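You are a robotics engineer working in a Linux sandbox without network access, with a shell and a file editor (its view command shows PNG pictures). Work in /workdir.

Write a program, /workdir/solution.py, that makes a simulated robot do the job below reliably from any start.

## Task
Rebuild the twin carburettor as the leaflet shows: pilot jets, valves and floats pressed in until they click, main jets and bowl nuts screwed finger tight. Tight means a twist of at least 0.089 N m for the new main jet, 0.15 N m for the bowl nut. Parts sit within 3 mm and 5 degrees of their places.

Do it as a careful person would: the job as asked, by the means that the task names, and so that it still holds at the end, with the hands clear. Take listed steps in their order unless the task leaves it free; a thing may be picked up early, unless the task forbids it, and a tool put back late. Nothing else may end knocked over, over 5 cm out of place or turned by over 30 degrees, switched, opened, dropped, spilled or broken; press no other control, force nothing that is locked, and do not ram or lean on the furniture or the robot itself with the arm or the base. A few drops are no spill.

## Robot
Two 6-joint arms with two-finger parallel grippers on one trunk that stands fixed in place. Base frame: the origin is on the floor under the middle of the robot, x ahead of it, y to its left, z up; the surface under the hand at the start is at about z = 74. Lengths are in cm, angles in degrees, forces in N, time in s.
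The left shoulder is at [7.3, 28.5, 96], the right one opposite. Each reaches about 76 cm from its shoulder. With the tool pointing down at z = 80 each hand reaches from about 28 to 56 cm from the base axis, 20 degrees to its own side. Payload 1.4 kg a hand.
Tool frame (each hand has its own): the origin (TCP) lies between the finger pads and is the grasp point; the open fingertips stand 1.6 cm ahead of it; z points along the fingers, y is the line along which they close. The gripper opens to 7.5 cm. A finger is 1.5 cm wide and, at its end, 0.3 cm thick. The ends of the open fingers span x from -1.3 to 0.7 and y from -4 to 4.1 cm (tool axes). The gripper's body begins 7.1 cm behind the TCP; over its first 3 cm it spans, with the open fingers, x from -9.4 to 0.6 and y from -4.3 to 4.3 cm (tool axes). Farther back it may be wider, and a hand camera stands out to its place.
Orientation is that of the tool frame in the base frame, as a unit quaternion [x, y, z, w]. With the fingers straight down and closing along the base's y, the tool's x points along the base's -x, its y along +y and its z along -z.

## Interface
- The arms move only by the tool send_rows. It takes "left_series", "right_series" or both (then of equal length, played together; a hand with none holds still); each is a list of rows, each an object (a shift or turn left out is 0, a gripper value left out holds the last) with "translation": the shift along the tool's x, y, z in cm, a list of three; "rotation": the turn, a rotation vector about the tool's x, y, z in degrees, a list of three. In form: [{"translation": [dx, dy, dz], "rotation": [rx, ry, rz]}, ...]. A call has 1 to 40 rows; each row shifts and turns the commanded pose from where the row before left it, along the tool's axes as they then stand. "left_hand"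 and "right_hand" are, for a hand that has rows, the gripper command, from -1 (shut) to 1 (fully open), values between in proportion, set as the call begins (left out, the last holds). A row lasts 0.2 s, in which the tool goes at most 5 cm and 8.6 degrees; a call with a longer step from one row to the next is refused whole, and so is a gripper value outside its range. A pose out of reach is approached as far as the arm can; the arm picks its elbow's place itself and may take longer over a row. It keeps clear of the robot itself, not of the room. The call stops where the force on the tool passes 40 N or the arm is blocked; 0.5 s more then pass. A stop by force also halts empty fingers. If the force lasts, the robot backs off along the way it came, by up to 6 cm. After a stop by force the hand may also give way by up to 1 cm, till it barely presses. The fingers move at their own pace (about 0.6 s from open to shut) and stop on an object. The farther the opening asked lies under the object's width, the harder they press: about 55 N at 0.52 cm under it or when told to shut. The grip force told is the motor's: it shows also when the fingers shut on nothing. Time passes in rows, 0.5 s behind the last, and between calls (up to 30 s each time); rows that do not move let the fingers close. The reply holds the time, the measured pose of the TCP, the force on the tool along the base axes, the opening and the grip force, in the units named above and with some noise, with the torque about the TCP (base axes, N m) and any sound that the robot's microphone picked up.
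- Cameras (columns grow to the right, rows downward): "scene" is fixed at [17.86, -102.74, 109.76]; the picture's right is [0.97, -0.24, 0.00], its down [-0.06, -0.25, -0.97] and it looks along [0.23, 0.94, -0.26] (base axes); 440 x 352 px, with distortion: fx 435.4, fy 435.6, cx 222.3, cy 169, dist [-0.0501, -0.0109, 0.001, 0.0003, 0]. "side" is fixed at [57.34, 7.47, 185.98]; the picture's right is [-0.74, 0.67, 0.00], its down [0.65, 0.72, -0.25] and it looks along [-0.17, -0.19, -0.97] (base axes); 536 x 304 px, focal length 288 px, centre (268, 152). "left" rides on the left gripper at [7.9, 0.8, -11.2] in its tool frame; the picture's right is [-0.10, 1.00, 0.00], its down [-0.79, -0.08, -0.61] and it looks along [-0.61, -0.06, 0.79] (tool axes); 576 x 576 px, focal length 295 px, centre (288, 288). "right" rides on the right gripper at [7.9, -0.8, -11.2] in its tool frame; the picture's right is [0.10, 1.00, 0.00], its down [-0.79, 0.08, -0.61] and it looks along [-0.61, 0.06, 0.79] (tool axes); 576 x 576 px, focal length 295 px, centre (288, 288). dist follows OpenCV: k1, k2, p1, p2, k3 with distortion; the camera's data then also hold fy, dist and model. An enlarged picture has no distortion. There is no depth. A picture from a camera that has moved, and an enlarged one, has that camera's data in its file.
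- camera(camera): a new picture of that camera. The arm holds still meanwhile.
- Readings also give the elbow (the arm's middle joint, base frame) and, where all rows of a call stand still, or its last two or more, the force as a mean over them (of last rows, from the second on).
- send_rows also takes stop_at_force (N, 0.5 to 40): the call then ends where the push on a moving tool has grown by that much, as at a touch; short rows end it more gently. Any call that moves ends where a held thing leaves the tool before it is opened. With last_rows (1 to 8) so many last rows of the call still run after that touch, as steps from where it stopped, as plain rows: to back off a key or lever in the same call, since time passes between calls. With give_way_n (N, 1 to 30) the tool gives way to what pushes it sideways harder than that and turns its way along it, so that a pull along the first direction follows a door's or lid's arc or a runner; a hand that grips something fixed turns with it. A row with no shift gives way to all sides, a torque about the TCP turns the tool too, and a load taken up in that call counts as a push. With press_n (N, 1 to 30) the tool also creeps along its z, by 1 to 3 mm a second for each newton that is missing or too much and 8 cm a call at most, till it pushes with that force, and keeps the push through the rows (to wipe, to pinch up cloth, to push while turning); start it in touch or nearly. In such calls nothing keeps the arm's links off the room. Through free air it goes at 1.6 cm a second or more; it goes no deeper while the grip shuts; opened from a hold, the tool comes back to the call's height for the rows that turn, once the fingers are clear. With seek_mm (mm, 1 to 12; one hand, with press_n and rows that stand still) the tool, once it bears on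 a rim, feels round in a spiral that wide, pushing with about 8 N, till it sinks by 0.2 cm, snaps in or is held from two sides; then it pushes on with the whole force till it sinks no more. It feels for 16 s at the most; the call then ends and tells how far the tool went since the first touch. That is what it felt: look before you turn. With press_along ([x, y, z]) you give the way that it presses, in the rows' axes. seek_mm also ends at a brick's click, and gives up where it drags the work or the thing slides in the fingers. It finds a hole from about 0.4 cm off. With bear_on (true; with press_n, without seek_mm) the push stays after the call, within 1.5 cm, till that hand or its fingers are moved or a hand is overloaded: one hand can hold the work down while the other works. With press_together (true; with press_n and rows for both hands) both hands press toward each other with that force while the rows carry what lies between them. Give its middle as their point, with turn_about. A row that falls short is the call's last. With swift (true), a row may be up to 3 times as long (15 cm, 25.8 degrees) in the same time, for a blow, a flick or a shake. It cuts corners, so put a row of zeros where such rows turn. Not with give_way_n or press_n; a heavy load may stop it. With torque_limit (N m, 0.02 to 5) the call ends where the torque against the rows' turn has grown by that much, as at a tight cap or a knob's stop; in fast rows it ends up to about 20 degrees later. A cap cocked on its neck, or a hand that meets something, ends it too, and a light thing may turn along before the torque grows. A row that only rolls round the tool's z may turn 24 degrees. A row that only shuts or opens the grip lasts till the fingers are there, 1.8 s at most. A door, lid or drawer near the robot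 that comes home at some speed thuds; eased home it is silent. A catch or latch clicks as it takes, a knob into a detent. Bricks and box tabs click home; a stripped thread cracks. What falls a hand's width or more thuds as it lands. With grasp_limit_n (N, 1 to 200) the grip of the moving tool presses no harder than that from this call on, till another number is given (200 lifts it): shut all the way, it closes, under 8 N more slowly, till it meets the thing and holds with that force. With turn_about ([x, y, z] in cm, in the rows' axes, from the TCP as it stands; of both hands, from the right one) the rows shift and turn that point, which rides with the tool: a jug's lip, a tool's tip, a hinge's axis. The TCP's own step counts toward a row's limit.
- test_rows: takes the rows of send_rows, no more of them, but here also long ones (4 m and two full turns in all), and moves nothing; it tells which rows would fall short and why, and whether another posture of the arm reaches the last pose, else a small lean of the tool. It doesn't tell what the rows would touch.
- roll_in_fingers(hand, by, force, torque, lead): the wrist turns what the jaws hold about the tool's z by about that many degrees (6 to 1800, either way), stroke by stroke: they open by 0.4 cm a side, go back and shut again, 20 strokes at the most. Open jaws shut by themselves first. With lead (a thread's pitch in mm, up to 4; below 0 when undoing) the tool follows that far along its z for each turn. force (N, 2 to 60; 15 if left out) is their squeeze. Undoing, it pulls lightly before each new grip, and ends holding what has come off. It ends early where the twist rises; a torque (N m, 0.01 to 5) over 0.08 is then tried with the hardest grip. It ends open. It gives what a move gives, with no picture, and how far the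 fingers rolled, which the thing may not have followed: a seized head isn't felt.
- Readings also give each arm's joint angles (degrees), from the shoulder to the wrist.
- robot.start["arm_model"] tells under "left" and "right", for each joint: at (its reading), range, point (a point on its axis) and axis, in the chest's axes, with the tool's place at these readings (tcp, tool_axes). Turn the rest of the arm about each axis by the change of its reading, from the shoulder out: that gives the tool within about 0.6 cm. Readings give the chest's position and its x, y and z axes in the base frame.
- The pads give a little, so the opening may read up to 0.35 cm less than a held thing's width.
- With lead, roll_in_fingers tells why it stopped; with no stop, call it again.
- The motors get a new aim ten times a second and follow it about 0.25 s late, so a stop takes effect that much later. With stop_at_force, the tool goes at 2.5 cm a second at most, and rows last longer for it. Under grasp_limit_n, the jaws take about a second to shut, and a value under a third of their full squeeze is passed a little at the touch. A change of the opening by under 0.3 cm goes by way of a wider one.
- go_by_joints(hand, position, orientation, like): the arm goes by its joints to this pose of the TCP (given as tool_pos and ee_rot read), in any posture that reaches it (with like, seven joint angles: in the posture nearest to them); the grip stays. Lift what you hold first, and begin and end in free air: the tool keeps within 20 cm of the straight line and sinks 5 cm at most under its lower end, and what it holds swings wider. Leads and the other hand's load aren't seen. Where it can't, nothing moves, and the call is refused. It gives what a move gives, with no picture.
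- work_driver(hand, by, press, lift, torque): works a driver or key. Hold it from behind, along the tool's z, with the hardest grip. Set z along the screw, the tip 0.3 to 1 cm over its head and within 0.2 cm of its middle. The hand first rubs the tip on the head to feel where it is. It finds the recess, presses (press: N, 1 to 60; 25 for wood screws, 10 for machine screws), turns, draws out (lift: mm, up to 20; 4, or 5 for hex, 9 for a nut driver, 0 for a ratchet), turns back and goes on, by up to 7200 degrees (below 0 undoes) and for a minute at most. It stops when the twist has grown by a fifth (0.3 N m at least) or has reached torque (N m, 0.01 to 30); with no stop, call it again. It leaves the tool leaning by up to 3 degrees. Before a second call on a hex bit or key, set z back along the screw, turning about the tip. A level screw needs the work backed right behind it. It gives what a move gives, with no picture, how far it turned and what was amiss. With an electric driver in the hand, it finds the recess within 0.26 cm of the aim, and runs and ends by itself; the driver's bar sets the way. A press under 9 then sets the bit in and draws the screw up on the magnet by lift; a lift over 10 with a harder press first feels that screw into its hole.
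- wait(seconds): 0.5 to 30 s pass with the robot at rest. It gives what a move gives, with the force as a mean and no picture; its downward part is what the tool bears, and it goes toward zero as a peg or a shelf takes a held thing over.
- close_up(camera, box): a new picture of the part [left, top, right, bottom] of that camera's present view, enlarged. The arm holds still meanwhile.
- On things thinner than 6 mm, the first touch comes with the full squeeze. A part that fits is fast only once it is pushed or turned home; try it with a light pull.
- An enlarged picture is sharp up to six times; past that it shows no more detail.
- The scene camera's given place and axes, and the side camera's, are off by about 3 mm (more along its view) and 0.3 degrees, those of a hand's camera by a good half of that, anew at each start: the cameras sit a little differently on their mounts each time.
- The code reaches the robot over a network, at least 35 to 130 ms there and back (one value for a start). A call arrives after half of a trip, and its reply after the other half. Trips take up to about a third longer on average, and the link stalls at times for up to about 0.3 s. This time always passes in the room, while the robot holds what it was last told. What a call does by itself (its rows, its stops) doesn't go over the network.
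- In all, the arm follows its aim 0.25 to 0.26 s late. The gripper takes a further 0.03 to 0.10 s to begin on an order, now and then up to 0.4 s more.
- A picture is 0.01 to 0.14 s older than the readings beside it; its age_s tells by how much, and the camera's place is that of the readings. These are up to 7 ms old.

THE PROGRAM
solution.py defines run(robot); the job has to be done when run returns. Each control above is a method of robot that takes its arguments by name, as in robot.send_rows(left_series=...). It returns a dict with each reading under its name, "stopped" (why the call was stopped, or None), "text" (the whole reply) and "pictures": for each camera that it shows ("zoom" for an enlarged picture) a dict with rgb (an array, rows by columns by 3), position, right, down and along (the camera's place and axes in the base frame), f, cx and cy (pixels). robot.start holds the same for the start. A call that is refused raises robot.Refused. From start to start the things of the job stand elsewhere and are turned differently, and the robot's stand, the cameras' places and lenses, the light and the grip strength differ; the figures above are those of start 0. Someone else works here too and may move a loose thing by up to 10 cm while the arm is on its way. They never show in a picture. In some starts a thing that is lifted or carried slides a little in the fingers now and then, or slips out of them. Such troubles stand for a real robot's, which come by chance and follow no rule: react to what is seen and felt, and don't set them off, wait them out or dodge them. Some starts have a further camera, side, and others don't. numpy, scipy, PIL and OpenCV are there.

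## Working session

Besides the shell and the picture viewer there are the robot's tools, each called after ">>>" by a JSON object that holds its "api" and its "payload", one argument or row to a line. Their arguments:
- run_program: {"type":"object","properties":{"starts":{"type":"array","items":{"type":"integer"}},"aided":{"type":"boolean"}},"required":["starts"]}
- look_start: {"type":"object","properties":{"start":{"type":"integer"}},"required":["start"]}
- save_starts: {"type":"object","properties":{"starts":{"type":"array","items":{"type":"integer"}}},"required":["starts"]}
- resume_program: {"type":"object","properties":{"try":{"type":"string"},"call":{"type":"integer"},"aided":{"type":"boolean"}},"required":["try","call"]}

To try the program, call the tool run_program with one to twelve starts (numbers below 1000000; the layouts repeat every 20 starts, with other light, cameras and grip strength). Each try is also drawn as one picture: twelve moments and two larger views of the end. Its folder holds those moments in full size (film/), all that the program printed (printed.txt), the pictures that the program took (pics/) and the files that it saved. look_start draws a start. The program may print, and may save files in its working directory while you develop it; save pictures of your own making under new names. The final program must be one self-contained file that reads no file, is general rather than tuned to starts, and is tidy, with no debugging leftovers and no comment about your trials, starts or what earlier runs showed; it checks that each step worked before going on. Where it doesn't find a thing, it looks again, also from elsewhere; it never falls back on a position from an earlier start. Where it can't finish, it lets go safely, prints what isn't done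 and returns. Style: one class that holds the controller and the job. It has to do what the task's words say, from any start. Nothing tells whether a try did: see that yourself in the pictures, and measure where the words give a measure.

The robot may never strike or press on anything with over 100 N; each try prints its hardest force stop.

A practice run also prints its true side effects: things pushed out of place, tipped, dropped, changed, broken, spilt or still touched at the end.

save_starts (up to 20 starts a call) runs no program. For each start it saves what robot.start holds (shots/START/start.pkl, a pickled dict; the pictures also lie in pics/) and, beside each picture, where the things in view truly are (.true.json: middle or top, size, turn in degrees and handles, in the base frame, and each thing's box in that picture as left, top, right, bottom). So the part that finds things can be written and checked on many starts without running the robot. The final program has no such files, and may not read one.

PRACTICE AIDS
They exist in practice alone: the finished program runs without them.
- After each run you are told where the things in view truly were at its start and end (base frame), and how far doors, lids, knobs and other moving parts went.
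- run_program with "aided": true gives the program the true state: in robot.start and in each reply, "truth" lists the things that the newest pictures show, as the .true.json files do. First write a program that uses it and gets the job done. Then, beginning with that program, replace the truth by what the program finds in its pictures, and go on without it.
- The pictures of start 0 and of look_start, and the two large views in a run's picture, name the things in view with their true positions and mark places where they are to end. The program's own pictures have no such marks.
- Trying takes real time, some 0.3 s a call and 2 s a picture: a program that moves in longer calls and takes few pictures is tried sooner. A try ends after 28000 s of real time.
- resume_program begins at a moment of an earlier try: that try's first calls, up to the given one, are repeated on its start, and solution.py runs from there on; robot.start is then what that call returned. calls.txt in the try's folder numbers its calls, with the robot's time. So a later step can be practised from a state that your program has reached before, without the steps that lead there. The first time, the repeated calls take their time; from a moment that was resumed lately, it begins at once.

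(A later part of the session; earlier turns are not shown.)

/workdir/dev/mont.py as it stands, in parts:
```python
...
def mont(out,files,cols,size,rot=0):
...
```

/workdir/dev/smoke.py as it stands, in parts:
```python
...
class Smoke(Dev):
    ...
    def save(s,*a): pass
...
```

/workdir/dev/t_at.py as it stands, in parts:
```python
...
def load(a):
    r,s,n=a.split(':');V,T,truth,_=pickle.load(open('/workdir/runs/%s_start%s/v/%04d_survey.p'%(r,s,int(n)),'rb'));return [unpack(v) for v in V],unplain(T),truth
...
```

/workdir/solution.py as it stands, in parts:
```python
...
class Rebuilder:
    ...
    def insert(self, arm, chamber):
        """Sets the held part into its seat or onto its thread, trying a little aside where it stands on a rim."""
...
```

>>> {"api": "run_program", "payload": {
  "starts": [218,220,221,222,223,225,226,231,234,237,238]
}}

```text
start 218: the program ran to its end; ended at 1456 s after 941 calls; force stops 0; side effects: none; picture: runs/046_start218/film.png
truly, at the start (base frame, cm): twin carburettor middle [42.6, -10.9, 80.2], turned -87.0 degrees; emulsion tube middle [26.7, -7.9, 75.6], turned -46.0 degrees; bowl gasket middle [43.3, 8.5, 75.9], turned -91.0 degrees; carburettor bowl middle [46.8, 20.2, 76.5], turned -58.0 degrees; emulsion tube middle [32.8, -0.8, 75.6], turned 93.0 degrees; bowl gasket middle [42.8, -41.0, 75.9], turned -90.0 degrees; carburettor bowl middle [42.8, -31.0, 76.5], turned -90.0 degrees; new main jet middle [27.8, 15.9, 77.5], turned -91.0 degrees; new pilot jet middle [32.0, 12.6, 75.9], turned 166.0 degrees; float valve middle [35.0, 15.3, 75.7], turned 62.0 degrees; carburettor float middle [33.5, 32.5, 75.2], turned -99.0 degrees; bowl nut middle [22.1, 21.6, 75.9], turned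 -139.0 degrees; new main jet middle [27.2, -33.8, 77.5], turned -90.0 degrees; new pilot jet middle [27.4, -24.5, 75.1], turned -34.0 degrees; float valve middle [23.6, -44.9, 74.9], turned -5.0 degrees; carburettor float middle [24.7, -17.0, 75.2], turned 130.0 degrees
truly, at the end (base frame, cm): twin carburettor middle [42.5, -10.9, 80.2], turned -87.0 degrees; emulsion tube middle [42.8, -16.4, 85.7], turned -63.0 degrees; bowl gasket middle [42.2, -5.4, 84.9], turned -87.0 degrees; carburettor bowl middle [42.2, -5.4, 86.7], turned -87.0 degrees; emulsion tube middle [42.3, -5.4, 85.7], turned 79.0 degrees; bowl gasket middle [42.7, -16.4, 84.9], turned -87.0 degrees; carburettor bowl middle [42.7, -16.4, 86.7], turned -88.0 degrees; new main jet middle [42.2, -5.4, 87.4], turned -33.0 degrees; new pilot jet middle [40.4, -5.5, 85.3], turned 168.0 degrees; float valve middle [43.9, -5.3, 84.9], turned 116.0 degrees; carburettor float middle [42.5, -5.4, 85.2], turned -87.0 degrees; bowl nut middle [42.2, -5.4, 87.7], turned -170.0 degrees; new pilot jet middle [41.0, -16.5, 85.3], turned -26.0 degrees; carburettor float middle [43.0, -16.4, 85.2], turned -87.0 degrees; bowl nut middle [42.8, -16.4, 87.7], turned 129.0 degrees; fallen leaf middle [25.5, 44.2, 74.2], turned -125.0 degrees
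The carburettor is rebuilt.

start 220: the program ran to its end; ended at 1843 s after 1205 calls; force stops 0; side effects: none; picture: runs/046_start220/film.png
truly, at the start (base frame, cm): twin carburettor middle [48.5, -12.5, 80.2], turned -84.0 degrees; emulsion tube middle [34.5, -1.5, 75.6], turned 40.0 degrees; bowl gasket middle [52.8, 9.0, 75.9], turned -90.0 degrees; carburettor bowl middle [52.8, 19.0, 76.5], turned -90.0 degrees; emulsion tube middle [42.3, -45.9, 76.4], turned -88.0 degrees; bowl gasket middle [51.5, -41.1, 75.9], turned -89.0 degrees; carburettor bowl middle [51.3, -31.1, 76.5], turned -89.0 degrees; new main jet middle [37.2, 16.2, 77.5], turned -90.0 degrees; new pilot jet middle [44.2, 25.9, 75.1], turned 86.0 degrees; float valve middle [33.0, 2.1, 74.9], turned -16.0 degrees; carburettor float middle [53.0, 32.1, 75.2], turned 165.0 degrees; bowl nut middle [31.1, 23.2, 75.9], turned -47.0 degrees; new main jet middle [35.7, -34.2, 77.5], turned -89.0 degrees; new pilot jet middle [32.8, -49.2, 75.1], turned 151.0 degrees; float valve middle [31.0, -31.7, 74.9], turned -65.0 degrees; carburettor float middle [33.9, -10.6, 75.2], turned -166.0 degrees
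truly, at the end (base frame, cm): twin carburettor middle [48.5, -12.5, 80.2], turned -84.0 degrees; emulsion tube middle [48.0, -7.0, 85.7], turned 18.0 degrees; bowl gasket middle [47.9, -7.0, 84.9], turned -84.0 degrees; carburettor bowl middle [47.9, -7.0, 86.7], turned -84.0 degrees; emulsion tube middle [49.1, -17.9, 85.7], turned -65.0 degrees; bowl gasket middle [49.1, -18.0, 84.9], turned -84.0 degrees; carburettor bowl middle [49.1, -18.0, 86.7], turned -84.0 degrees; new main jet middle [48.0, -7.0, 87.4], turned -29.0 degrees; new pilot jet middle [46.2, -7.2, 85.3], turned 102.0 degrees; float valve middle [49.7, -6.8, 84.9], turned 17.0 degrees; carburettor float middle [48.2, -7.0, 85.2], turned -85.0 degrees; bowl nut middle [48.0, -7.0, 87.7], turned -49.0 degrees; new main jet middle [49.1, -17.9, 87.4], turned -21.0 degrees; float valve middle [50.8, -17.8, 84.9], turned -95.0 degrees; carburettor float middle [49.3, -17.9, 85.2], turned -84.0 degrees; bowl nut middle [49.1, -17.9, 87.7], turned 72.0 degrees
Setback: the float is not home
Setback: the float is not where it was
The carburettor is rebuilt.

start 221: the program ran to its end; ended at 1525 s after 1032 calls; force stops 0; side effects: none; picture: runs/046_start221/film.png
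truly, at the start (base frame, cm): twin carburettor middle [47.2, -1.5, 80.2], turned -98.0 degrees; emulsion tube middle [26.4, 2.2, 75.6], turned 69.0 degrees; bowl gasket middle [47.8, 19.0, 75.9], turned -90.0 degrees; carburettor bowl middle [51.7, 35.6, 76.3], turned -177.0 degrees; emulsion tube middle [26.9, 12.8, 75.6], turned -176.0 degrees; bowl gasket middle [47.8, -31.0, 75.9], turned -90.0 degrees; carburettor bowl middle [47.8, -21.0, 76.5], turned -90.0 degrees; new main jet middle [32.2, 26.2, 77.5], turned -90.0 degrees; new pilot jet middle [27.7, 34.6, 75.1], turned -110.0 degrees; float valve middle [31.4, 5.9, 74.9], turned 146.0 degrees; carburettor float middle [40.3, 29.9, 76.0], turned 29.0 degrees; bowl nut middle [29.3, -3.9, 75.9], turned 84.0 degrees; new main jet middle [32.2, -23.8, 77.5], turned -90.0 degrees; new pilot jet middle [37.0, -13.9, 75.1], turned 106.0 degrees; float valve middle [26.7, -32.1, 74.9], turned -56.0 degrees; carburettor float middle [31.7, -43.4, 75.2], turned -136.0 degrees
truly, at the end (base frame, cm): twin carburettor middle [47.2, -1.5, 80.2], turned -98.0 degrees; emulsion tube middle [46.4, -7.0, 85.7], turned 74.0 degrees; bowl gasket middle [48.0, 3.9, 84.9], turned -98.0 degrees; carburettor bowl middle [48.0, 3.9, 86.7], turned 82.0 degrees; emulsion tube middle [48.0, 3.9, 85.7], turned -166.0 degrees; bowl gasket middle [46.5, -6.9, 84.9], turned -98.0 degrees; carburettor bowl middle [46.5, -6.9, 86.7], turned -98.0 degrees; new main jet middle [48.0, 3.9, 87.4], turned 145.0 degrees; new pilot jet middle [46.3, 4.2, 85.3], turned 113.0 degrees; float valve middle [49.7, 3.7, 84.9], turned 171.0 degrees; carburettor float middle [48.3, 3.9, 85.2], turned -98.0 degrees; bowl nut middle [48.0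, 3.9, 87.7], turned 120.0 degrees; new main jet middle [46.5, -7.0, 87.4], turned -39.0 degrees; new pilot jet middle [44.7, -6.7, 85.3], turned 119.0 degrees; carburettor float middle [46.7, -7.0, 85.2], turned -98.0 degrees; bowl nut middle [46.5, -7.0, 87.7], turned 179.0 degrees
The carburettor is rebuilt.

start 222: the program ran to its end; ended at 1524 s after 1020 calls; force stops 0; side effects: none; picture: runs/046_start222/film.png
truly, at the start (base frame, cm): twin carburettor middle [44.1, -6.5, 80.2], turned 69.0 degrees; emulsion tube middle [22.0, 18.2, 75.6], turned 144.0 degrees; bowl gasket middle [42.8, 14.0, 75.9], turned -90.0 degrees; carburettor bowl middle [30.4, 36.9, 75.7], turned -70.0 degrees; emulsion tube middle [34.4, -43.9, 75.6], turned 176.0 degrees; bowl gasket middle [42.8, -36.0, 75.9], turned -90.0 degrees; carburettor bowl middle [42.8, -26.0, 76.5], turned -90.0 degrees; new main jet middle [27.2, 21.2, 77.5], turned -90.0 degrees; new pilot jet middle [30.1, -4.0, 75.1], turned -13.0 degrees; float valve middle [23.5, 22.7, 74.9], turned -20.0 degrees; carburettor float middle [28.4, 3.2, 75.2], turned 36.0 degrees; bowl nut middle [30.9, 24.8, 76.7], turned 162.0 degrees; new main jet middle [27.2, -28.8, 77.5], turned -90.0 degrees; new pilot jet middle [29.7, -10.6, 75.1], turned 164.0 degrees; float valve middle [37.8, -46.1, 74.9], turned 123.0 degrees; carburettor float middle [33.0, -26.0, 76.0], turned -90.0 degrees
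truly, at the end (base frame, cm): twin carburettor middle [44.1, -6.5, 80.2], turned 69.0 degrees; emulsion tube middle [46.0, -1.3, 85.7], turned 162.0 degrees; bowl gasket middle [46.0, -1.3, 84.9], turned -111.0 degrees; carburettor bowl middle [46.0, -1.3, 86.7], turned -111.0 degrees; bowl gasket middle [42.2, -11.6, 84.9], turned -111.0 degrees; carburettor bowl middle [42.1, -11.6, 86.7], turned -111.0 degrees; new main jet middle [46.0, -1.3, 87.4], turned 12.0 degrees; new pilot jet middle [47.7, -2.0, 85.3], turned -26.0 degrees; float valve middle [44.4, -0.7, 84.9], turned 51.0 degrees; carburettor float middle [41.9, -11.5, 85.2], turned 69.0 degrees; bowl nut middle [46.0, -1.3, 87.7], turned 106.0 degrees; new pilot jet middle [43.8, -12.3, 85.3], turned 159.0 degrees; carburettor float middle [45.8, -1.2, 85.2], turned 69.0 degrees; bowl nut middle [42.1, -11.6, 87.7], turned -12.0 degrees; fallen leaf middle [25.5, 49.2, 74.2], turned -125.0 degrees; carburettor parts board middle [37.0, -31.0, 75.7], turned -90.0 degrees
The carburettor is rebuilt.

start 223: the program ran to its end; ended at 2067 s after 1347 calls; force stops 0; side effects: none; picture: runs/046_start223/film.png
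truly, at the start (base frame, cm): twin carburettor middle [54.0, -10.7, 80.2], turned -97.0 degrees; emulsion tube middle [37.5, 4.2, 76.4], turned 42.0 degrees; bowl gasket middle [52.8, 9.0, 75.9], turned -90.0 degrees; carburettor bowl middle [56.8, 25.3, 76.3], turned -166.0 degrees; emulsion tube middle [40.9, -8.8, 75.6], turned -144.0 degrees; bowl gasket middle [52.8, -41.0, 75.9], turned -90.0 degrees; carburettor bowl middle [53.2, -28.9, 76.5], turned 104.0 degrees; new main jet middle [37.2, 16.2, 77.5], turned -90.0 degrees; new pilot jet middle [45.7, 16.8, 75.9], turned -95.0 degrees; float valve middle [49.0, 14.6, 75.7], turned 140.0 degrees; carburettor float middle [44.6, 31.5, 75.2], turned -170.0 degrees; bowl nut middle [44.0, 21.1, 76.7], turned -121.0 degrees; new main jet middle [37.2, -33.8, 77.5], turned -90.0 degrees; new pilot jet middle [39.8, -43.9, 75.9], turned 35.0 degrees; float valve middle [44.3, -36.6, 75.7], turned -57.0 degrees; carburettor float middle [36.1, -18.2, 75.2], turned 157.0 degrees
truly, at the end (base frame, cm): twin carburettor middle [54.0, -10.7, 80.2], turned -97.0 degrees; emulsion tube middle [54.7, -5.3, 85.7], turned -15.0 degrees; bowl gasket middle [54.7, -5.3, 84.9], turned -98.0 degrees; carburettor bowl middle [54.7, -5.3, 86.7], turned -98.0 degrees; bowl gasket middle [53.3, -16.2, 84.9], turned -97.0 degrees; carburettor bowl middle [53.3, -16.2, 86.7], turned 83.0 degrees; new main jet middle [54.7, -5.3, 87.4], turned -57.0 degrees; new pilot jet middle [52.9, -5.1, 85.3], turned 179.0 degrees; float valve middle [56.4, -5.5, 84.9], turned 62.0 degrees; carburettor float middle [54.9, -5.3, 85.2], turned -97.0 degrees; bowl nut middle [54.7, -5.3, 87.7], turned -125.0 degrees; carburettor float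 middle [53.5, -16.2, 85.2], turned -97.0 degrees; bowl nut middle [53.3, -16.2, 87.7], turned -76.0 degrees; fallen leaf middle [35.5, 44.2, 74.2], turned -125.0 degrees; fallen leaf middle [42.0, 53.0, 74.2], turned 153.0 degrees; carburettor parts board middle [47.0, -36.0, 75.7], turned -90.0 degrees
Setback: the float valve is not where it was
Setback: the float valve is out of the hand's sight
The carburettor is rebuilt.

start 225: the program ran to its end; ended at 1590 s after 1030 calls; force stops 0; side effects: none; picture: runs/046_start225/film.png
truly, at the start (base frame, cm): twin carburettor middle [47.5, -9.8, 80.2], turned -83.0 degrees; emulsion tube middle [31.7, 26.6, 75.6], turned -132.0 degrees; bowl gasket middle [47.8, 9.0, 75.9], turned -90.0 degrees; carburettor bowl middle [51.8, 24.1, 76.4], turned -179.0 degrees; emulsion tube middle [37.4, -13.7, 75.6], turned 171.0 degrees; bowl gasket middle [48.8, -40.6, 75.9], turned -94.0 degrees; carburettor bowl middle [50.5, -27.7, 76.5], turned 100.0 degrees; new main jet middle [32.2, 16.2, 77.5], turned -90.0 degrees; new pilot jet middle [38.8, 27.9, 75.1], turned 147.0 degrees; float valve middle [36.6, -3.3, 74.9], turned -7.0 degrees; carburettor float middle [38.1, 19.0, 76.0], turned -90.0 degrees; bowl nut middle [31.3, -12.9, 75.9], turned 104.0 degrees; new main jet middle [33.6, -32.4, 77.5], turned -94.0 degrees; new pilot jet middle [26.4, -33.3, 75.1], turned 152.0 degrees; float valve middle [38.3, -50.9, 74.9], turned -17.0 degrees; carburettor float middle [39.6, -30.0, 76.0], turned -94.0 degrees
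truly, at the end (base frame, cm): twin carburettor middle [47.5, -9.8, 80.2], turned -83.0 degrees; emulsion tube middle [46.8, -4.4, 85.7], turned -131.0 degrees; bowl gasket middle [46.9, -4.4, 84.9], turned -83.0 degrees; carburettor bowl middle [46.8, -4.4, 86.7], turned 97.0 degrees; emulsion tube middle [48.1, -15.3, 85.7], turned 54.0 degrees; bowl gasket middle [48.1, -15.3, 84.9], turned -83.0 degrees; carburettor bowl middle [48.1, -15.3, 86.7], turned 97.0 degrees; new main jet middle [46.8, -4.3, 87.4], turned -24.0 degrees; new pilot jet middle [45.0, -4.6, 85.3], turned 160.0 degrees; float valve middle [48.5, -4.1, 84.9], turned -58.0 degrees; carburettor float middle [47.1, -4.3, 85.2], turned -83.0 degrees; bowl nut middle [46.8, -4.3, 87.7], turned 12.0 degrees; new main jet middle [48.1, -15.3, 87.4], turned -18.0 degrees; carburettor float middle [48.4, -15.2, 85.2], turned -83.0 degrees; bowl nut middle [48.1, -15.3, 87.7], turned 73.0 degrees; carburettor parts board middle [43.3, -35.2, 75.7], turned -94.0 degrees
The carburettor is rebuilt.

start 226: the program ran to its end; ended at 2052 s after 1343 calls; force stops 0; side effects: none; picture: runs/046_start226/film.png
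truly, at the start (base frame, cm): twin carburettor middle [55.6, -11.5, 80.2], turned -92.0 degrees; emulsion tube middle [39.5, 2.1, 74.5], turned 155.0 degrees; bowl gasket middle [52.8, 9.0, 75.9], turned -90.0 degrees; carburettor bowl middle [52.6, 30.8, 75.7], turned -131.0 degrees; emulsion tube middle [41.8, -20.9, 75.6], turned -61.0 degrees; bowl gasket middle [52.8, -41.0, 75.9], turned -90.0 degrees; carburettor bowl middle [40.2, -49.4, 76.2], turned -169.0 degrees; new main jet middle [37.2, 16.2, 77.5], turned -90.0 degrees; new pilot jet middle [32.8, -0.2, 75.1], turned 56.0 degrees; float valve middle [48.2, 15.5, 75.7], turned 95.0 degrees; carburettor float middle [35.4, 30.3, 75.2], turned -171.0 degrees; bowl nut middle [41.4, -0.3, 75.9], turned -127.0 degrees; new main jet middle [37.2, -33.8, 77.5], turned -90.0 degrees; new pilot jet middle [31.8, -35.6, 75.1], turned 71.0 degrees; float valve middle [46.7, -49.5, 74.9], turned 135.0 degrees; carburettor float middle [39.6, -12.7, 75.2], turned -164.0 degrees
truly, at the end (base frame, cm): twin carburettor middle [55.6, -11.5, 80.2], turned -92.0 degrees; bowl gasket middle [55.9, -6.0, 84.9], turned -92.0 degrees; carburettor bowl middle [55.8, -6.0, 86.7], turned -93.0 degrees; bowl gasket middle [55.3, -17.0, 84.9], turned -93.0 degrees; carburettor bowl middle [55.3, -17.0, 86.7], turned -92.0 degrees; new main jet middle [55.8, -6.0, 87.4], turned -72.0 degrees; float valve middle [57.5, -6.1, 84.9], turned -9.0 degrees; carburettor float middle [56.1, -6.0, 85.2], turned -93.0 degrees; bowl nut middle [55.3, -17.0, 87.7], turned -61.0 degrees; carburettor float middle [55.6, -17.0, 85.2], turned -92.0 degrees; bowl nut middle [55.8, -6.0, 87.7], turned -61.0 degrees; fallen leaf middle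 [35.5, 44.2, 74.2], turned -125.0 degrees; fallen leaf middle [42.0, 53.0, 74.2], turned 153.0 degrees; carburettor parts board middle [47.0, -36.0, 75.7], turned -90.0 degrees
The carburettor is rebuilt.

start 231: the program ran to its end; ended at 1510 s after 939 calls; force stops 0; side effects: none; picture: runs/046_start231/film.png
truly, at the start (base frame, cm): twin carburettor middle [43.4, -11.0, 80.2], turned -86.0 degrees; emulsion tube middle [21.3, 26.7, 75.6], turned -16.0 degrees; bowl gasket middle [46.0, 12.9, 75.9], turned -91.0 degrees; carburettor bowl middle [46.2, 22.9, 76.5], turned -91.0 degrees; emulsion tube middle [21.7, -50.3, 75.6], turned 79.0 degrees; bowl gasket middle [43.9, -40.7, 75.9], turned -89.0 degrees; carburettor bowl middle [43.7, -30.7, 76.5], turned -89.0 degrees; new main jet middle [30.6, 20.4, 77.5], turned -91.0 degrees; new pilot jet middle [22.6, -12.7, 75.1], turned -107.0 degrees; float valve middle [26.9, -4.4, 74.9], turned -134.0 degrees; carburettor float middle [42.5, 30.8, 75.5], turned -6.0 degrees; bowl nut middle [26.6, 0.1, 75.9], turned -15.0 degrees; new main jet middle [28.2, -33.8, 77.5], turned -89.0 degrees; new pilot jet middle [23.3, -38.9, 75.1], turned -18.0 degrees; float valve middle [29.3, -50.1, 74.5], turned 1.0 degrees; carburettor float middle [33.5, -35.9, 76.0], turned -95.0 degrees
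truly, at the end (base frame, cm): twin carburettor middle [43.4, -10.9, 80.2], turned -86.0 degrees; emulsion tube middle [43.1, -5.5, 85.7], turned 93.0 degrees; bowl gasket middle [43.0, -5.5, 84.9], turned -86.0 degrees; carburettor bowl middle [43.0, -5.5, 86.7], turned -86.0 degrees; bowl gasket middle [43.8, -16.4, 84.9], turned -86.0 degrees; carburettor bowl middle [43.7, -16.5, 86.7], turned -87.0 degrees; new main jet middle [43.0, -5.5, 87.4], turned -28.0 degrees; new pilot jet middle [41.3, -5.6, 85.3], turned -111.0 degrees; float valve middle [44.7, -5.3, 84.9], turned -178.0 degrees; carburettor float middle [43.3, -5.4, 85.2], turned -86.0 degrees; bowl nut middle [43.0, -5.5, 87.7], turned -108.0 degrees; carburettor float middle [44.0, -16.4, 85.2], turned -86.0 degrees; bowl nut middle [43.8, -16.4, 87.7], turned 73.0 degrees; fallen leaf middle [32.0, 53.0, 74.2], turned 153.0 degrees; carburettor parts board middle [38.0, -35.8, 75.7], turned -89.0 degrees; carburettor parts board middle [40.3, 18.0, 75.7], turned -91.0 degrees
The carburettor is rebuilt.

start 234: the program ran to its end; ended at 1638 s after 1106 calls; force stops 0; side effects: none; picture: runs/046_start234/film.png
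truly, at the start (base frame, cm): twin carburettor middle [49.9, 4.1, 80.2], turned 104.0 degrees; emulsion tube middle [26.4, 38.9, 75.6], turned -147.0 degrees; bowl gasket middle [50.6, 26.0, 75.9], turned -97.0 degrees; carburettor bowl middle [45.4, 44.6, 76.3], turned 30.0 degrees; emulsion tube middle [30.8, 2.1, 75.6], turned -51.0 degrees; bowl gasket middle [49.5, -26.8, 75.9], turned -90.0 degrees; carburettor bowl middle [50.5, -16.8, 76.5], turned -113.0 degrees; new main jet middle [35.9, 35.0, 77.5], turned -97.0 degrees; new pilot jet middle [40.7, 30.1, 75.9], turned -6.0 degrees; float valve middle [29.4, 43.5, 74.9], turned 144.0 degrees; carburettor float middle [32.9, 15.2, 75.2], turned -89.0 degrees; bowl nut middle [42.6, 33.8, 76.7], turned -122.0 degrees; new main jet middle [33.9, -19.6, 77.5], turned -90.0 degrees; new pilot jet middle [27.7, 2.5, 75.1], turned -49.0 degrees; float valve middle [28.7, -26.4, 74.9], turned 21.0 degrees; carburettor float middle [39.7, -16.8, 76.0], turned -90.0 degrees
truly, at the end (base frame, cm): twin carburettor middle [49.9, 4.1, 80.2], turned 104.0 degrees; emulsion tube middle [48.6, 9.4, 85.7], turned 123.0 degrees; bowl gasket middle [48.6, 9.4, 84.9], turned -76.0 degrees; carburettor bowl middle [48.6, 9.4, 86.7], turned -76.0 degrees; emulsion tube middle [51.2, -1.3, 85.7], turned -94.0 degrees; bowl gasket middle [51.2, -1.3, 84.9], turned -76.0 degrees; carburettor bowl middle [51.2, -1.2, 86.7], turned -77.0 degrees; new main jet middle [48.6, 9.5, 87.4], turned -129.0 degrees; new pilot jet middle [50.4, 9.9, 85.3], turned 10.0 degrees; float valve middle [47.0, 9.1, 84.9], turned -111.0 degrees; carburettor float middle [48.4, 9.4, 85.2], turned 104.0 degrees; bowl nut middle [48.6, 9.5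, 87.7], turned -157.0 degrees; new main jet middle [51.2, -1.2, 87.4], turned 46.0 degrees; new pilot jet middle [53.0, -0.8, 85.3], turned -49.0 degrees; carburettor float middle [51.0, -1.3, 85.2], turned 104.0 degrees; bowl nut middle [51.2, -1.2, 87.7], turned -42.0 degrees
The carburettor is rebuilt.

start 237: the program ran to its end; ended at 2882 s after 1610 calls; force stops 0; side effects: none; picture: runs/046_start237/film.png
truly, at the start (base frame, cm): twin carburettor middle [53.8, 3.6, 80.2], turned -109.0 degrees; emulsion tube middle [49.1, 43.8, 75.6], turned 9.0 degrees; bowl gasket middle [52.8, 24.0, 75.9], turned -90.0 degrees; carburettor bowl middle [40.2, 49.1, 75.7], turned -174.0 degrees; emulsion tube middle [55.7, -13.0, 76.4], turned 168.0 degrees; bowl gasket middle [52.8, -26.0, 75.9], turned -90.0 degrees; carburettor bowl middle [40.1, -40.2, 75.7], turned -145.0 degrees; new main jet middle [37.2, 31.2, 77.5], turned -90.0 degrees; new pilot jet middle [33.9, 33.1, 75.1], turned -146.0 degrees; float valve middle [33.1, 28.5, 74.9], turned -79.0 degrees; carburettor float middle [35.7, 14.4, 75.2], turned -172.0 degrees; bowl nut middle [37.0, 7.4, 75.9], turned -157.0 degrees; new main jet middle [37.2, -18.8, 77.5], turned -90.0 degrees; new pilot jet middle [33.2, 7.6, 75.1], turned -116.0 degrees; float valve middle [32.6, -25.8, 74.5], turned 92.0 degrees; carburettor float middle [34.9, -1.1, 75.2], turned -173.0 degrees
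truly, at the end (base frame, cm): twin carburettor middle [53.8, 3.6, 80.2], turned -109.0 degrees; emulsion tube middle [55.6, 8.8, 85.7], turned 18.0 degrees; bowl gasket middle [55.7, 8.8, 84.9], turned -110.0 degrees; carburettor bowl middle [55.6, 8.8, 86.7], turned 70.0 degrees; bowl gasket middle [52.0, -1.6, 84.9], turned -109.0 degrees; carburettor bowl middle [52.0, -1.6, 86.7], turned -110.0 degrees; new main jet middle [55.6, 8.8, 87.4], turned -169.0 degrees; new pilot jet middle [53.9, 9.4, 85.3], turned 165.0 degrees; float valve middle [57.2, 8.2, 84.9], turned -98.0 degrees; carburettor float middle [55.9, 8.7, 85.2], turned -109.0 degrees; bowl nut middle [55.6, 8.8, 87.7], turned -134.0 degrees; new main jet middle [52.0, -1.6, 87.4], turned 12.0 degrees; new pilot jet middle [50.3, -1.0, 85.3], turned 45.0 degrees; carburettor float middle [52.2, -1.7, 85.2], turned -110.0 degrees; bowl nut middle [52.0, -1.6, 87.7], turned -73.0 degrees; carburettor parts board middle [47.0, 29.0, 75.7], turned -90.0 degrees
Setback: stopped in row 14 (left hand): the held thing left the tool; the commanded pose is now the measured one
Setback: the fingers missed the pilot jet
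Setback: something holds the hand up
Setback: something holds the hand up
Setback: the bowl is not where it was
The carburettor is rebuilt.

start 238: the program ran to its end; ended at 1479 s after 941 calls; force stops 0; side effects: none; picture: runs/046_start238/film.png
truly, at the start (base frame, cm): twin carburettor middle [42.6, -10.9, 80.2], turned -87.0 degrees; emulsion tube middle [26.7, -7.9, 75.6], turned -46.0 degrees; bowl gasket middle [43.3, 8.5, 75.9], turned -91.0 degrees; carburettor bowl middle [46.8, 20.2, 76.5], turned -58.0 degrees; emulsion tube middle [32.8, -0.8, 75.6], turned 93.0 degrees; bowl gasket middle [42.8, -41.0, 75.9], turned -90.0 degrees; carburettor bowl middle [42.8, -31.0, 76.5], turned -90.0 degrees; new main jet middle [27.8, 15.9, 77.5], turned -91.0 degrees; new pilot jet middle [32.0, 12.6, 75.9], turned 166.0 degrees; float valve middle [35.0, 15.3, 75.7], turned 62.0 degrees; carburettor float middle [33.5, 32.5, 75.2], turned -99.0 degrees; bowl nut middle [22.1, 21.6, 75.9], turned -139.0 degrees; new main jet middle [27.2, -33.8, 77.5], turned -90.0 degrees; new pilot jet middle [27.4, -24.5, 75.1], turned -34.0 degrees; float valve middle [23.6, -44.9, 74.9], turned -5.0 degrees; carburettor float middle [24.7, -17.0, 75.2], turned 130.0 degrees
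truly, at the end (base frame, cm): twin carburettor middle [42.5, -10.9, 80.2], turned -87.0 degrees; emulsion tube middle [42.8, -16.4, 85.7], turned -51.0 degrees; bowl gasket middle [42.4, -5.4, 84.9], turned -87.0 degrees; carburettor bowl middle [42.3, -5.4, 86.7], turned -87.0 degrees; emulsion tube middle [42.3, -5.4, 85.7], turned 83.0 degrees; bowl gasket middle [42.8, -16.4, 84.9], turned -87.0 degrees; carburettor bowl middle [42.8, -16.3, 86.7], turned -87.0 degrees; new main jet middle [42.3, -5.4, 87.4], turned -32.0 degrees; new pilot jet middle [40.5, -5.5, 85.3], turned 164.0 degrees; float valve middle [44.0, -5.3, 85.0], turned 127.0 degrees; carburettor float middle [42.5, -5.4, 85.2], turned -87.0 degrees; bowl nut middle [42.3, -5.4, 87.7], turned -170.0 degrees; new pilot jet middle [41.0, -16.5, 85.3], turned -26.0 degrees; carburettor float middle [43.0, -16.4, 85.2], turned -87.0 degrees; bowl nut middle [42.8, -16.4, 87.7], turned 131.0 degrees; fallen leaf middle [25.5, 44.2, 74.2], turned -125.0 degrees
The carburettor is rebuilt.
```

```bash
cd /workdir; cmp solution.py final_045.py && echo same; grep -nE "self\.(trace|show|save)\(|open\(|pickle|^import|^from" solution.py; rm -f pics/m.jpg pics/n.jpg pics/o.jpg; timeout 40 python - <<'E'
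from PIL import Image, ImageDraw
import glob
S=[218,220,221,222,223,225,226,231,234,237,238];M=Image.new('RGB',(1920,1280))
num=lambda f:int(f.split('/')[-1].split('_')[0])
for i,s in enumerate(S):
    F=sorted(glob.glob(f'runs/046_start{s}/pics/*_zoom.png'),key=num)
    a=Image.open(F[-2]).convert('RGB').rotate(180).resize((320,320));ImageDraw.Draw(a).text((3,3),str(s),fill=(255,255,0))
    b=Image.open(f'runs/046_start{s}/film.png').convert('RGB').crop((995,400,1245,600)).resize((320,256))
    M.paste(a,(i%3*640,i//3*320));M.paste(b,(i%3*640+320,i//3*320))
M.save('pics/m.jpg',quality=88)
import json,sys
sys.path.insert(0,'dev');from mont import mont
def close(s): return [f for f in sorted(glob.glob(f'runs/046_start{s}/pics/*_zoom.png'),key=num) if abs(json.load(open(f[:-3]+'json'))['cy']-553)>1.5]
mont('pics/n.jpg',close(237)[::2],14,135,180)
A=close(220);mont('pics/o.jpg',A[-125:-65]+close(238)[28:52],12,160,180)
E
```

```text
same
5:import collections
6:import functools
7:import itertools
8:import math
9:import re
10:from types import SimpleNamespace as Record
12:import cv2
13:import numpy as np
14:from scipy.fft import fft2, ifft2
15:from scipy.spatial.transform import Rotation
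```

View /workdir/pics/m.jpg

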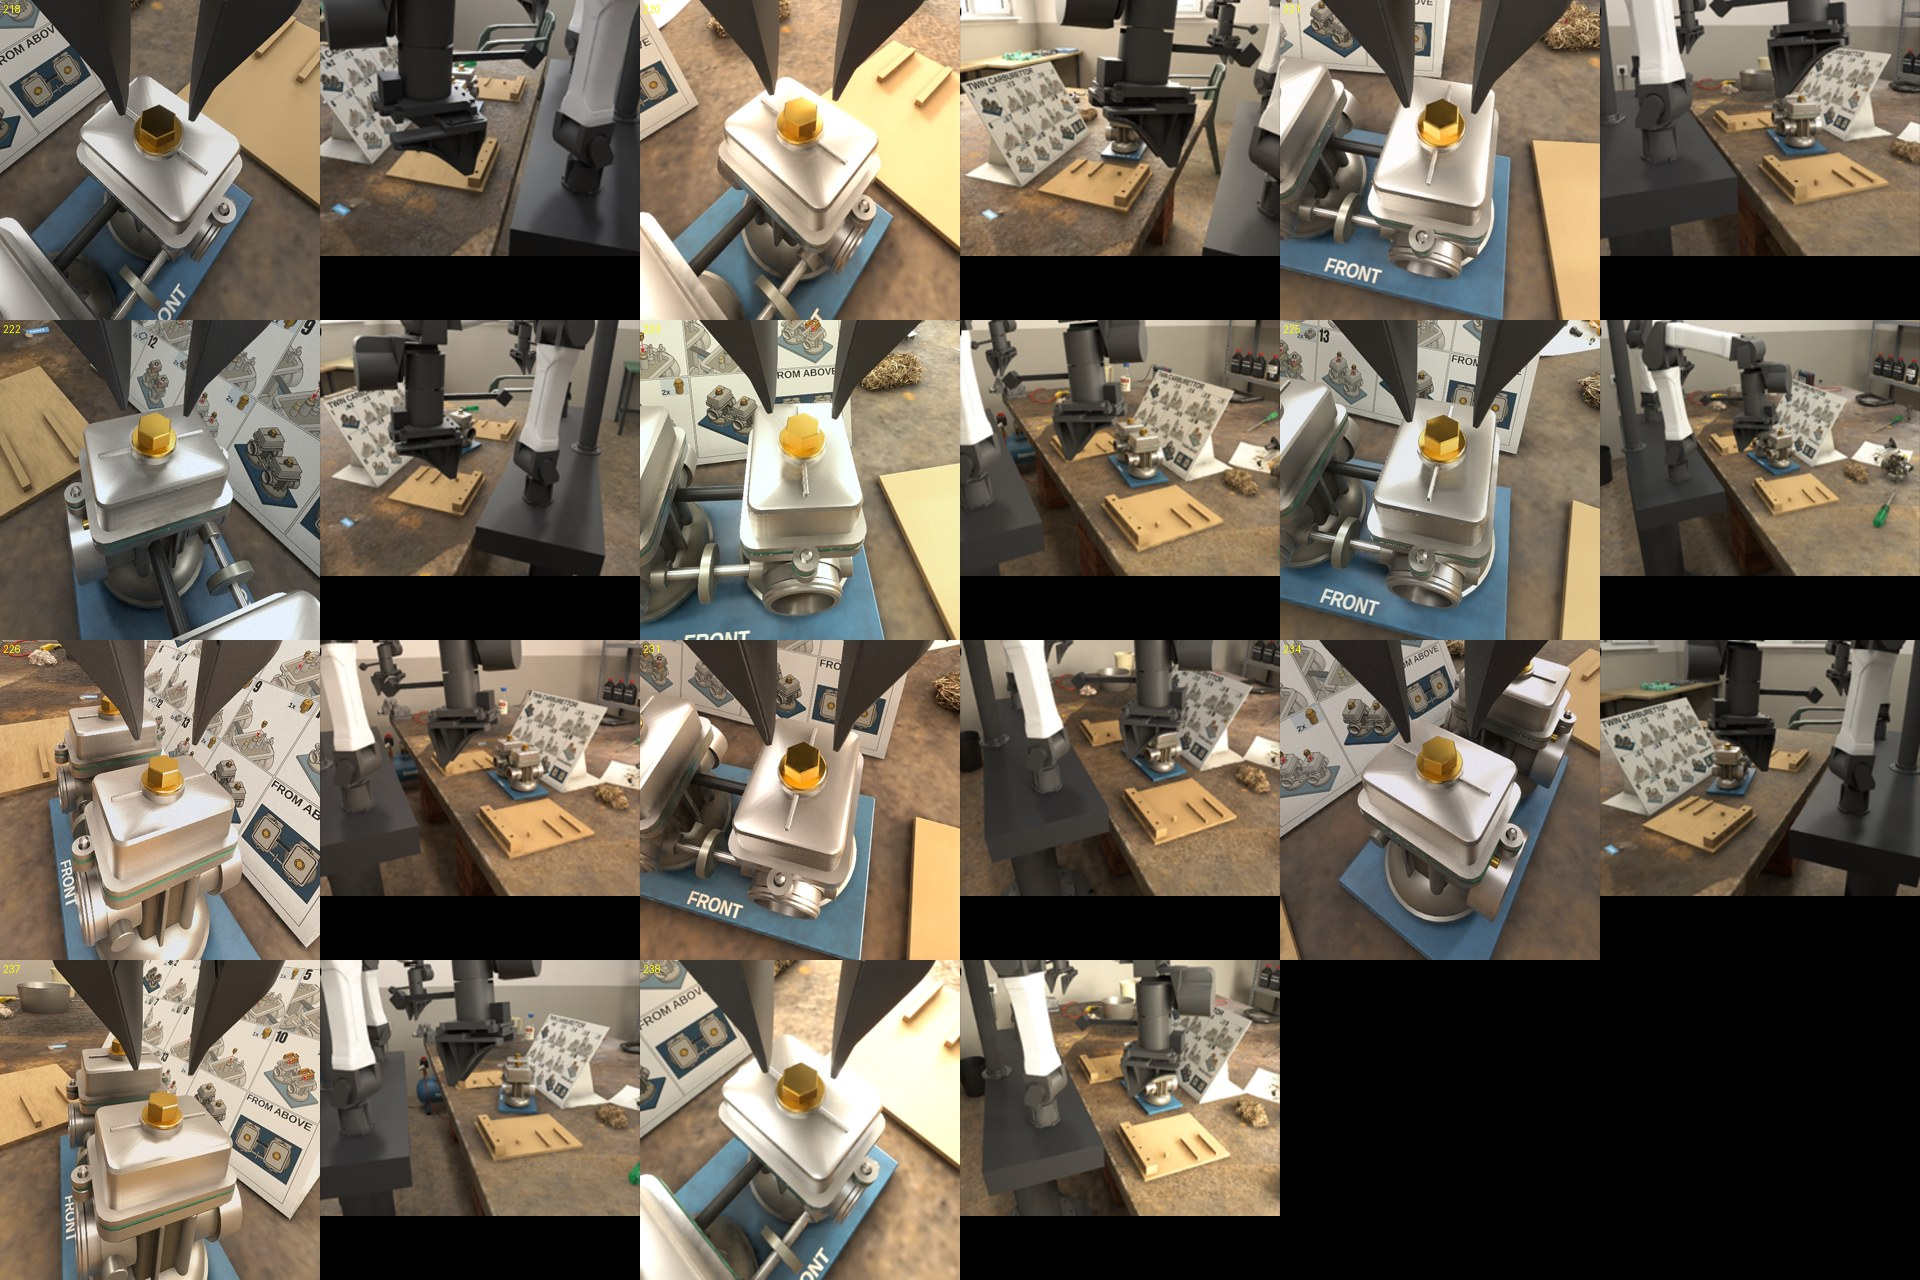

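View /workdir/pics/n.jpg

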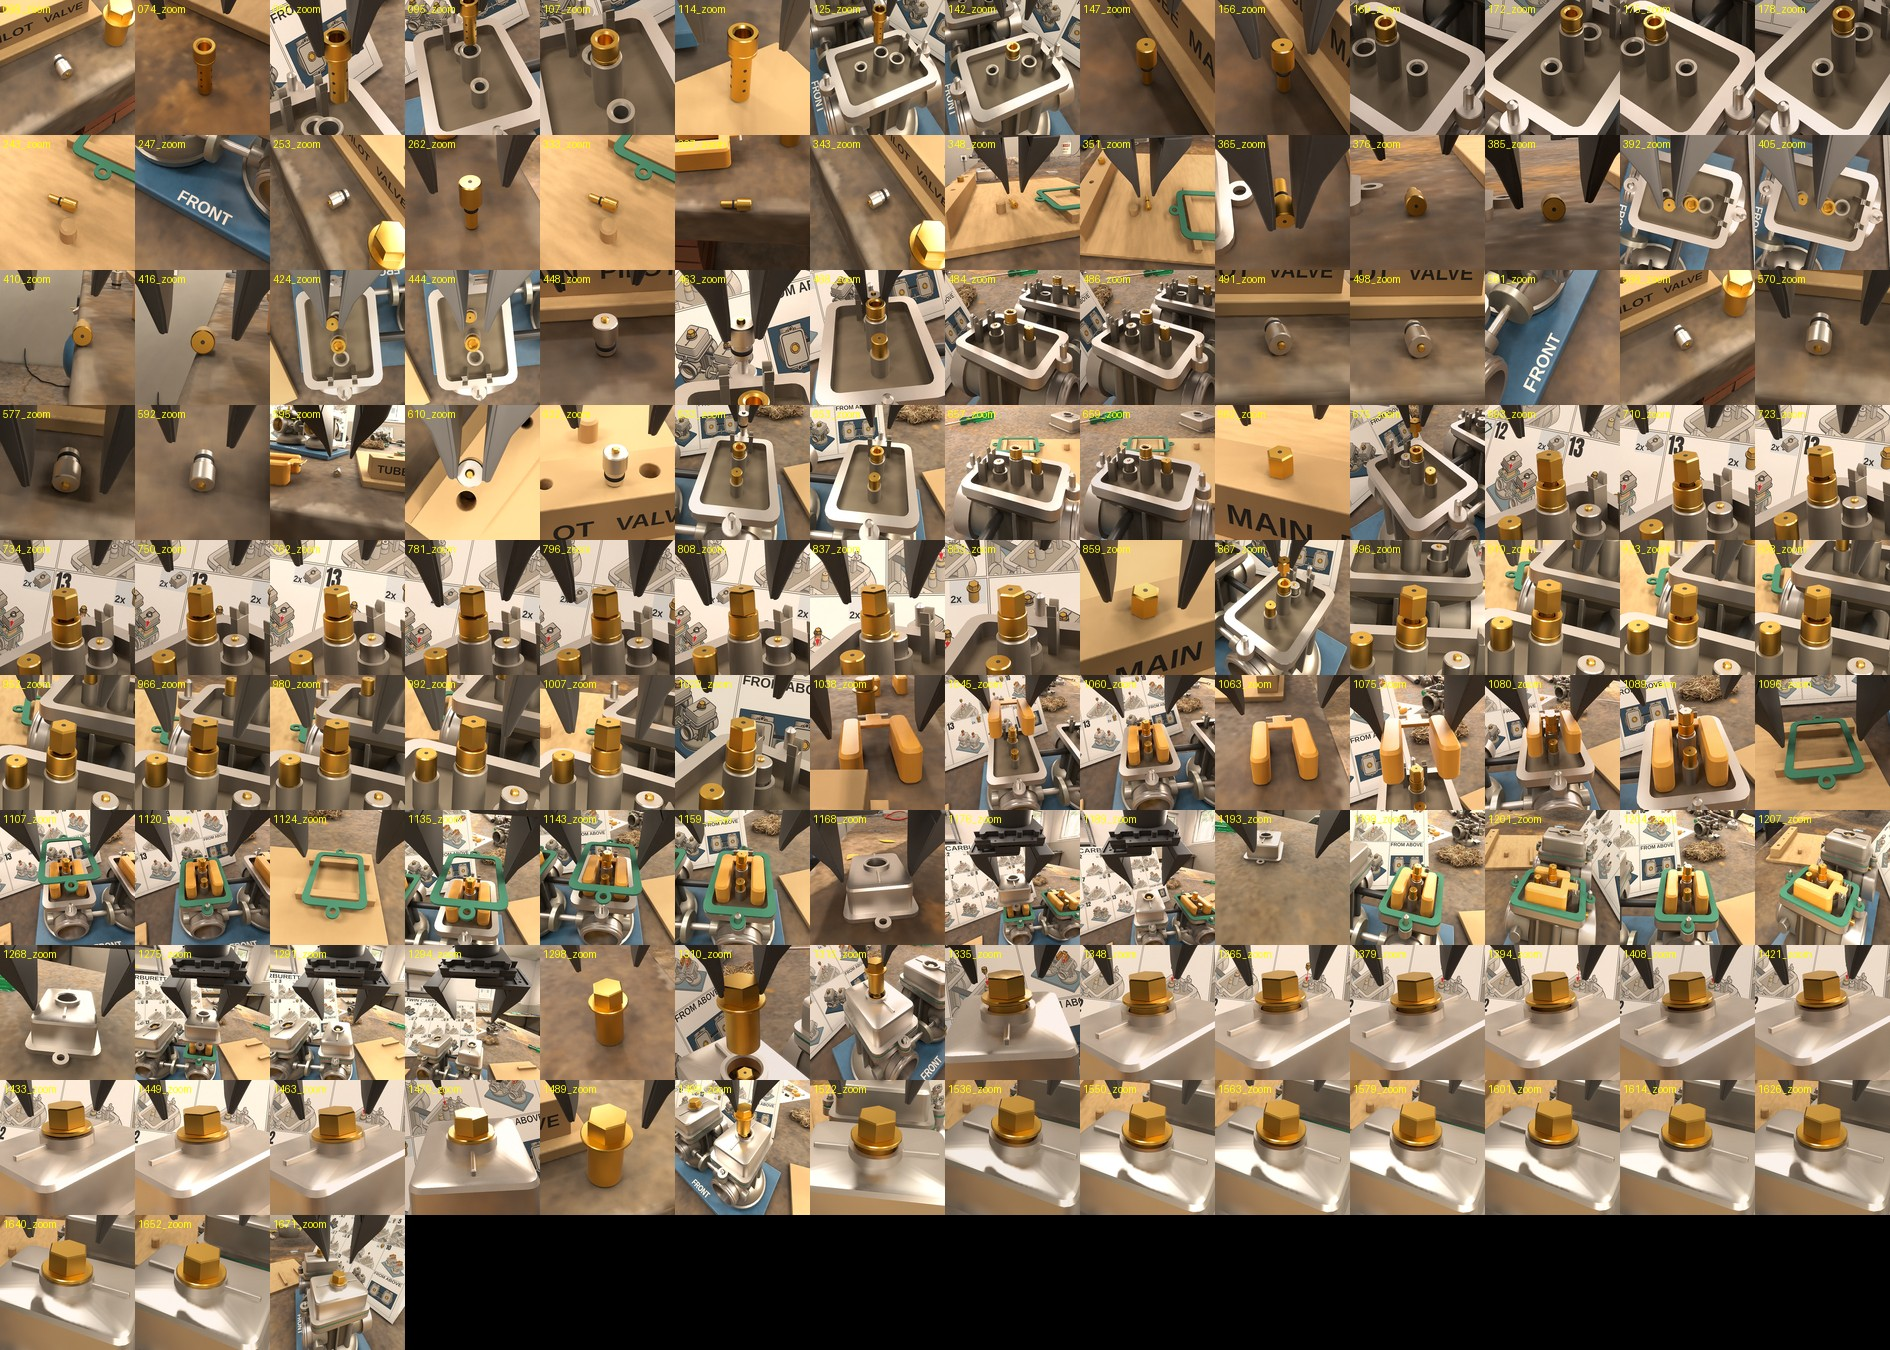

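View /workdir/pics/o.jpg

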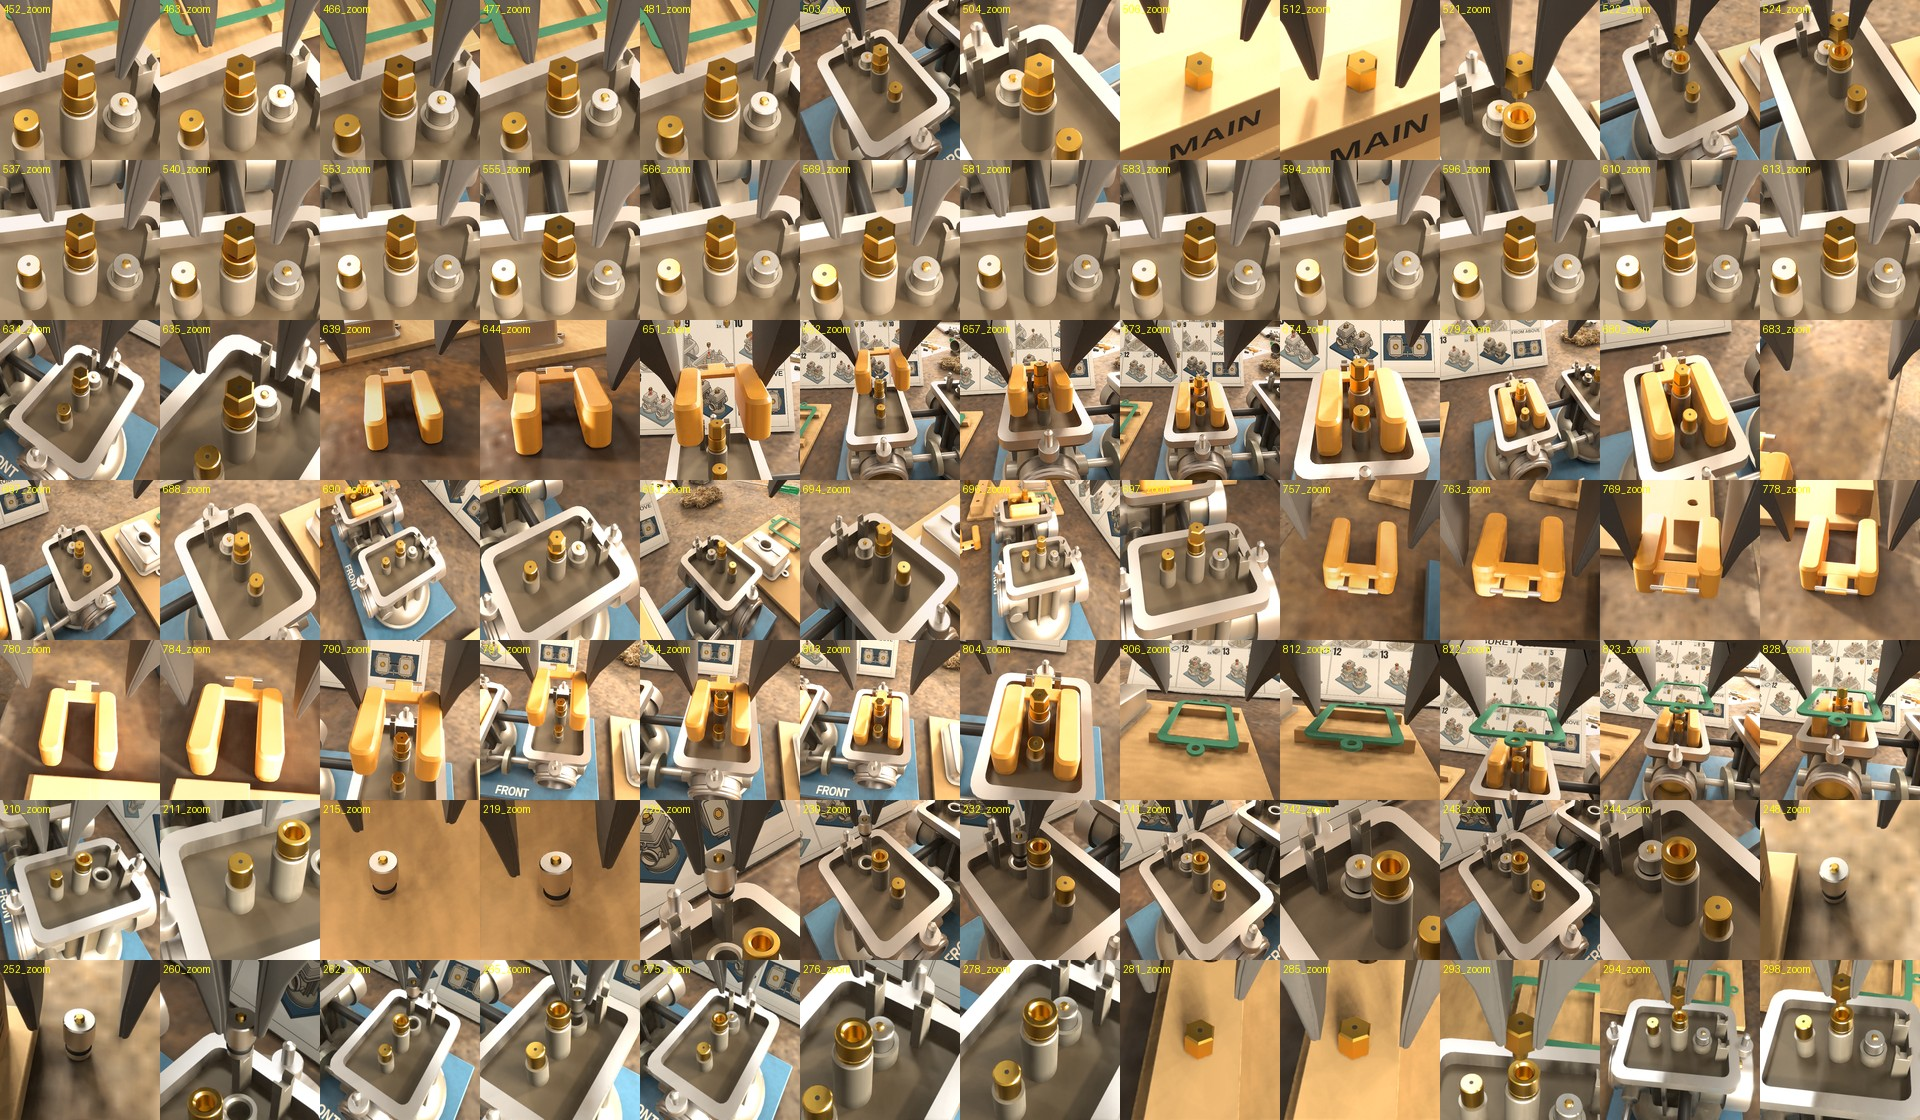

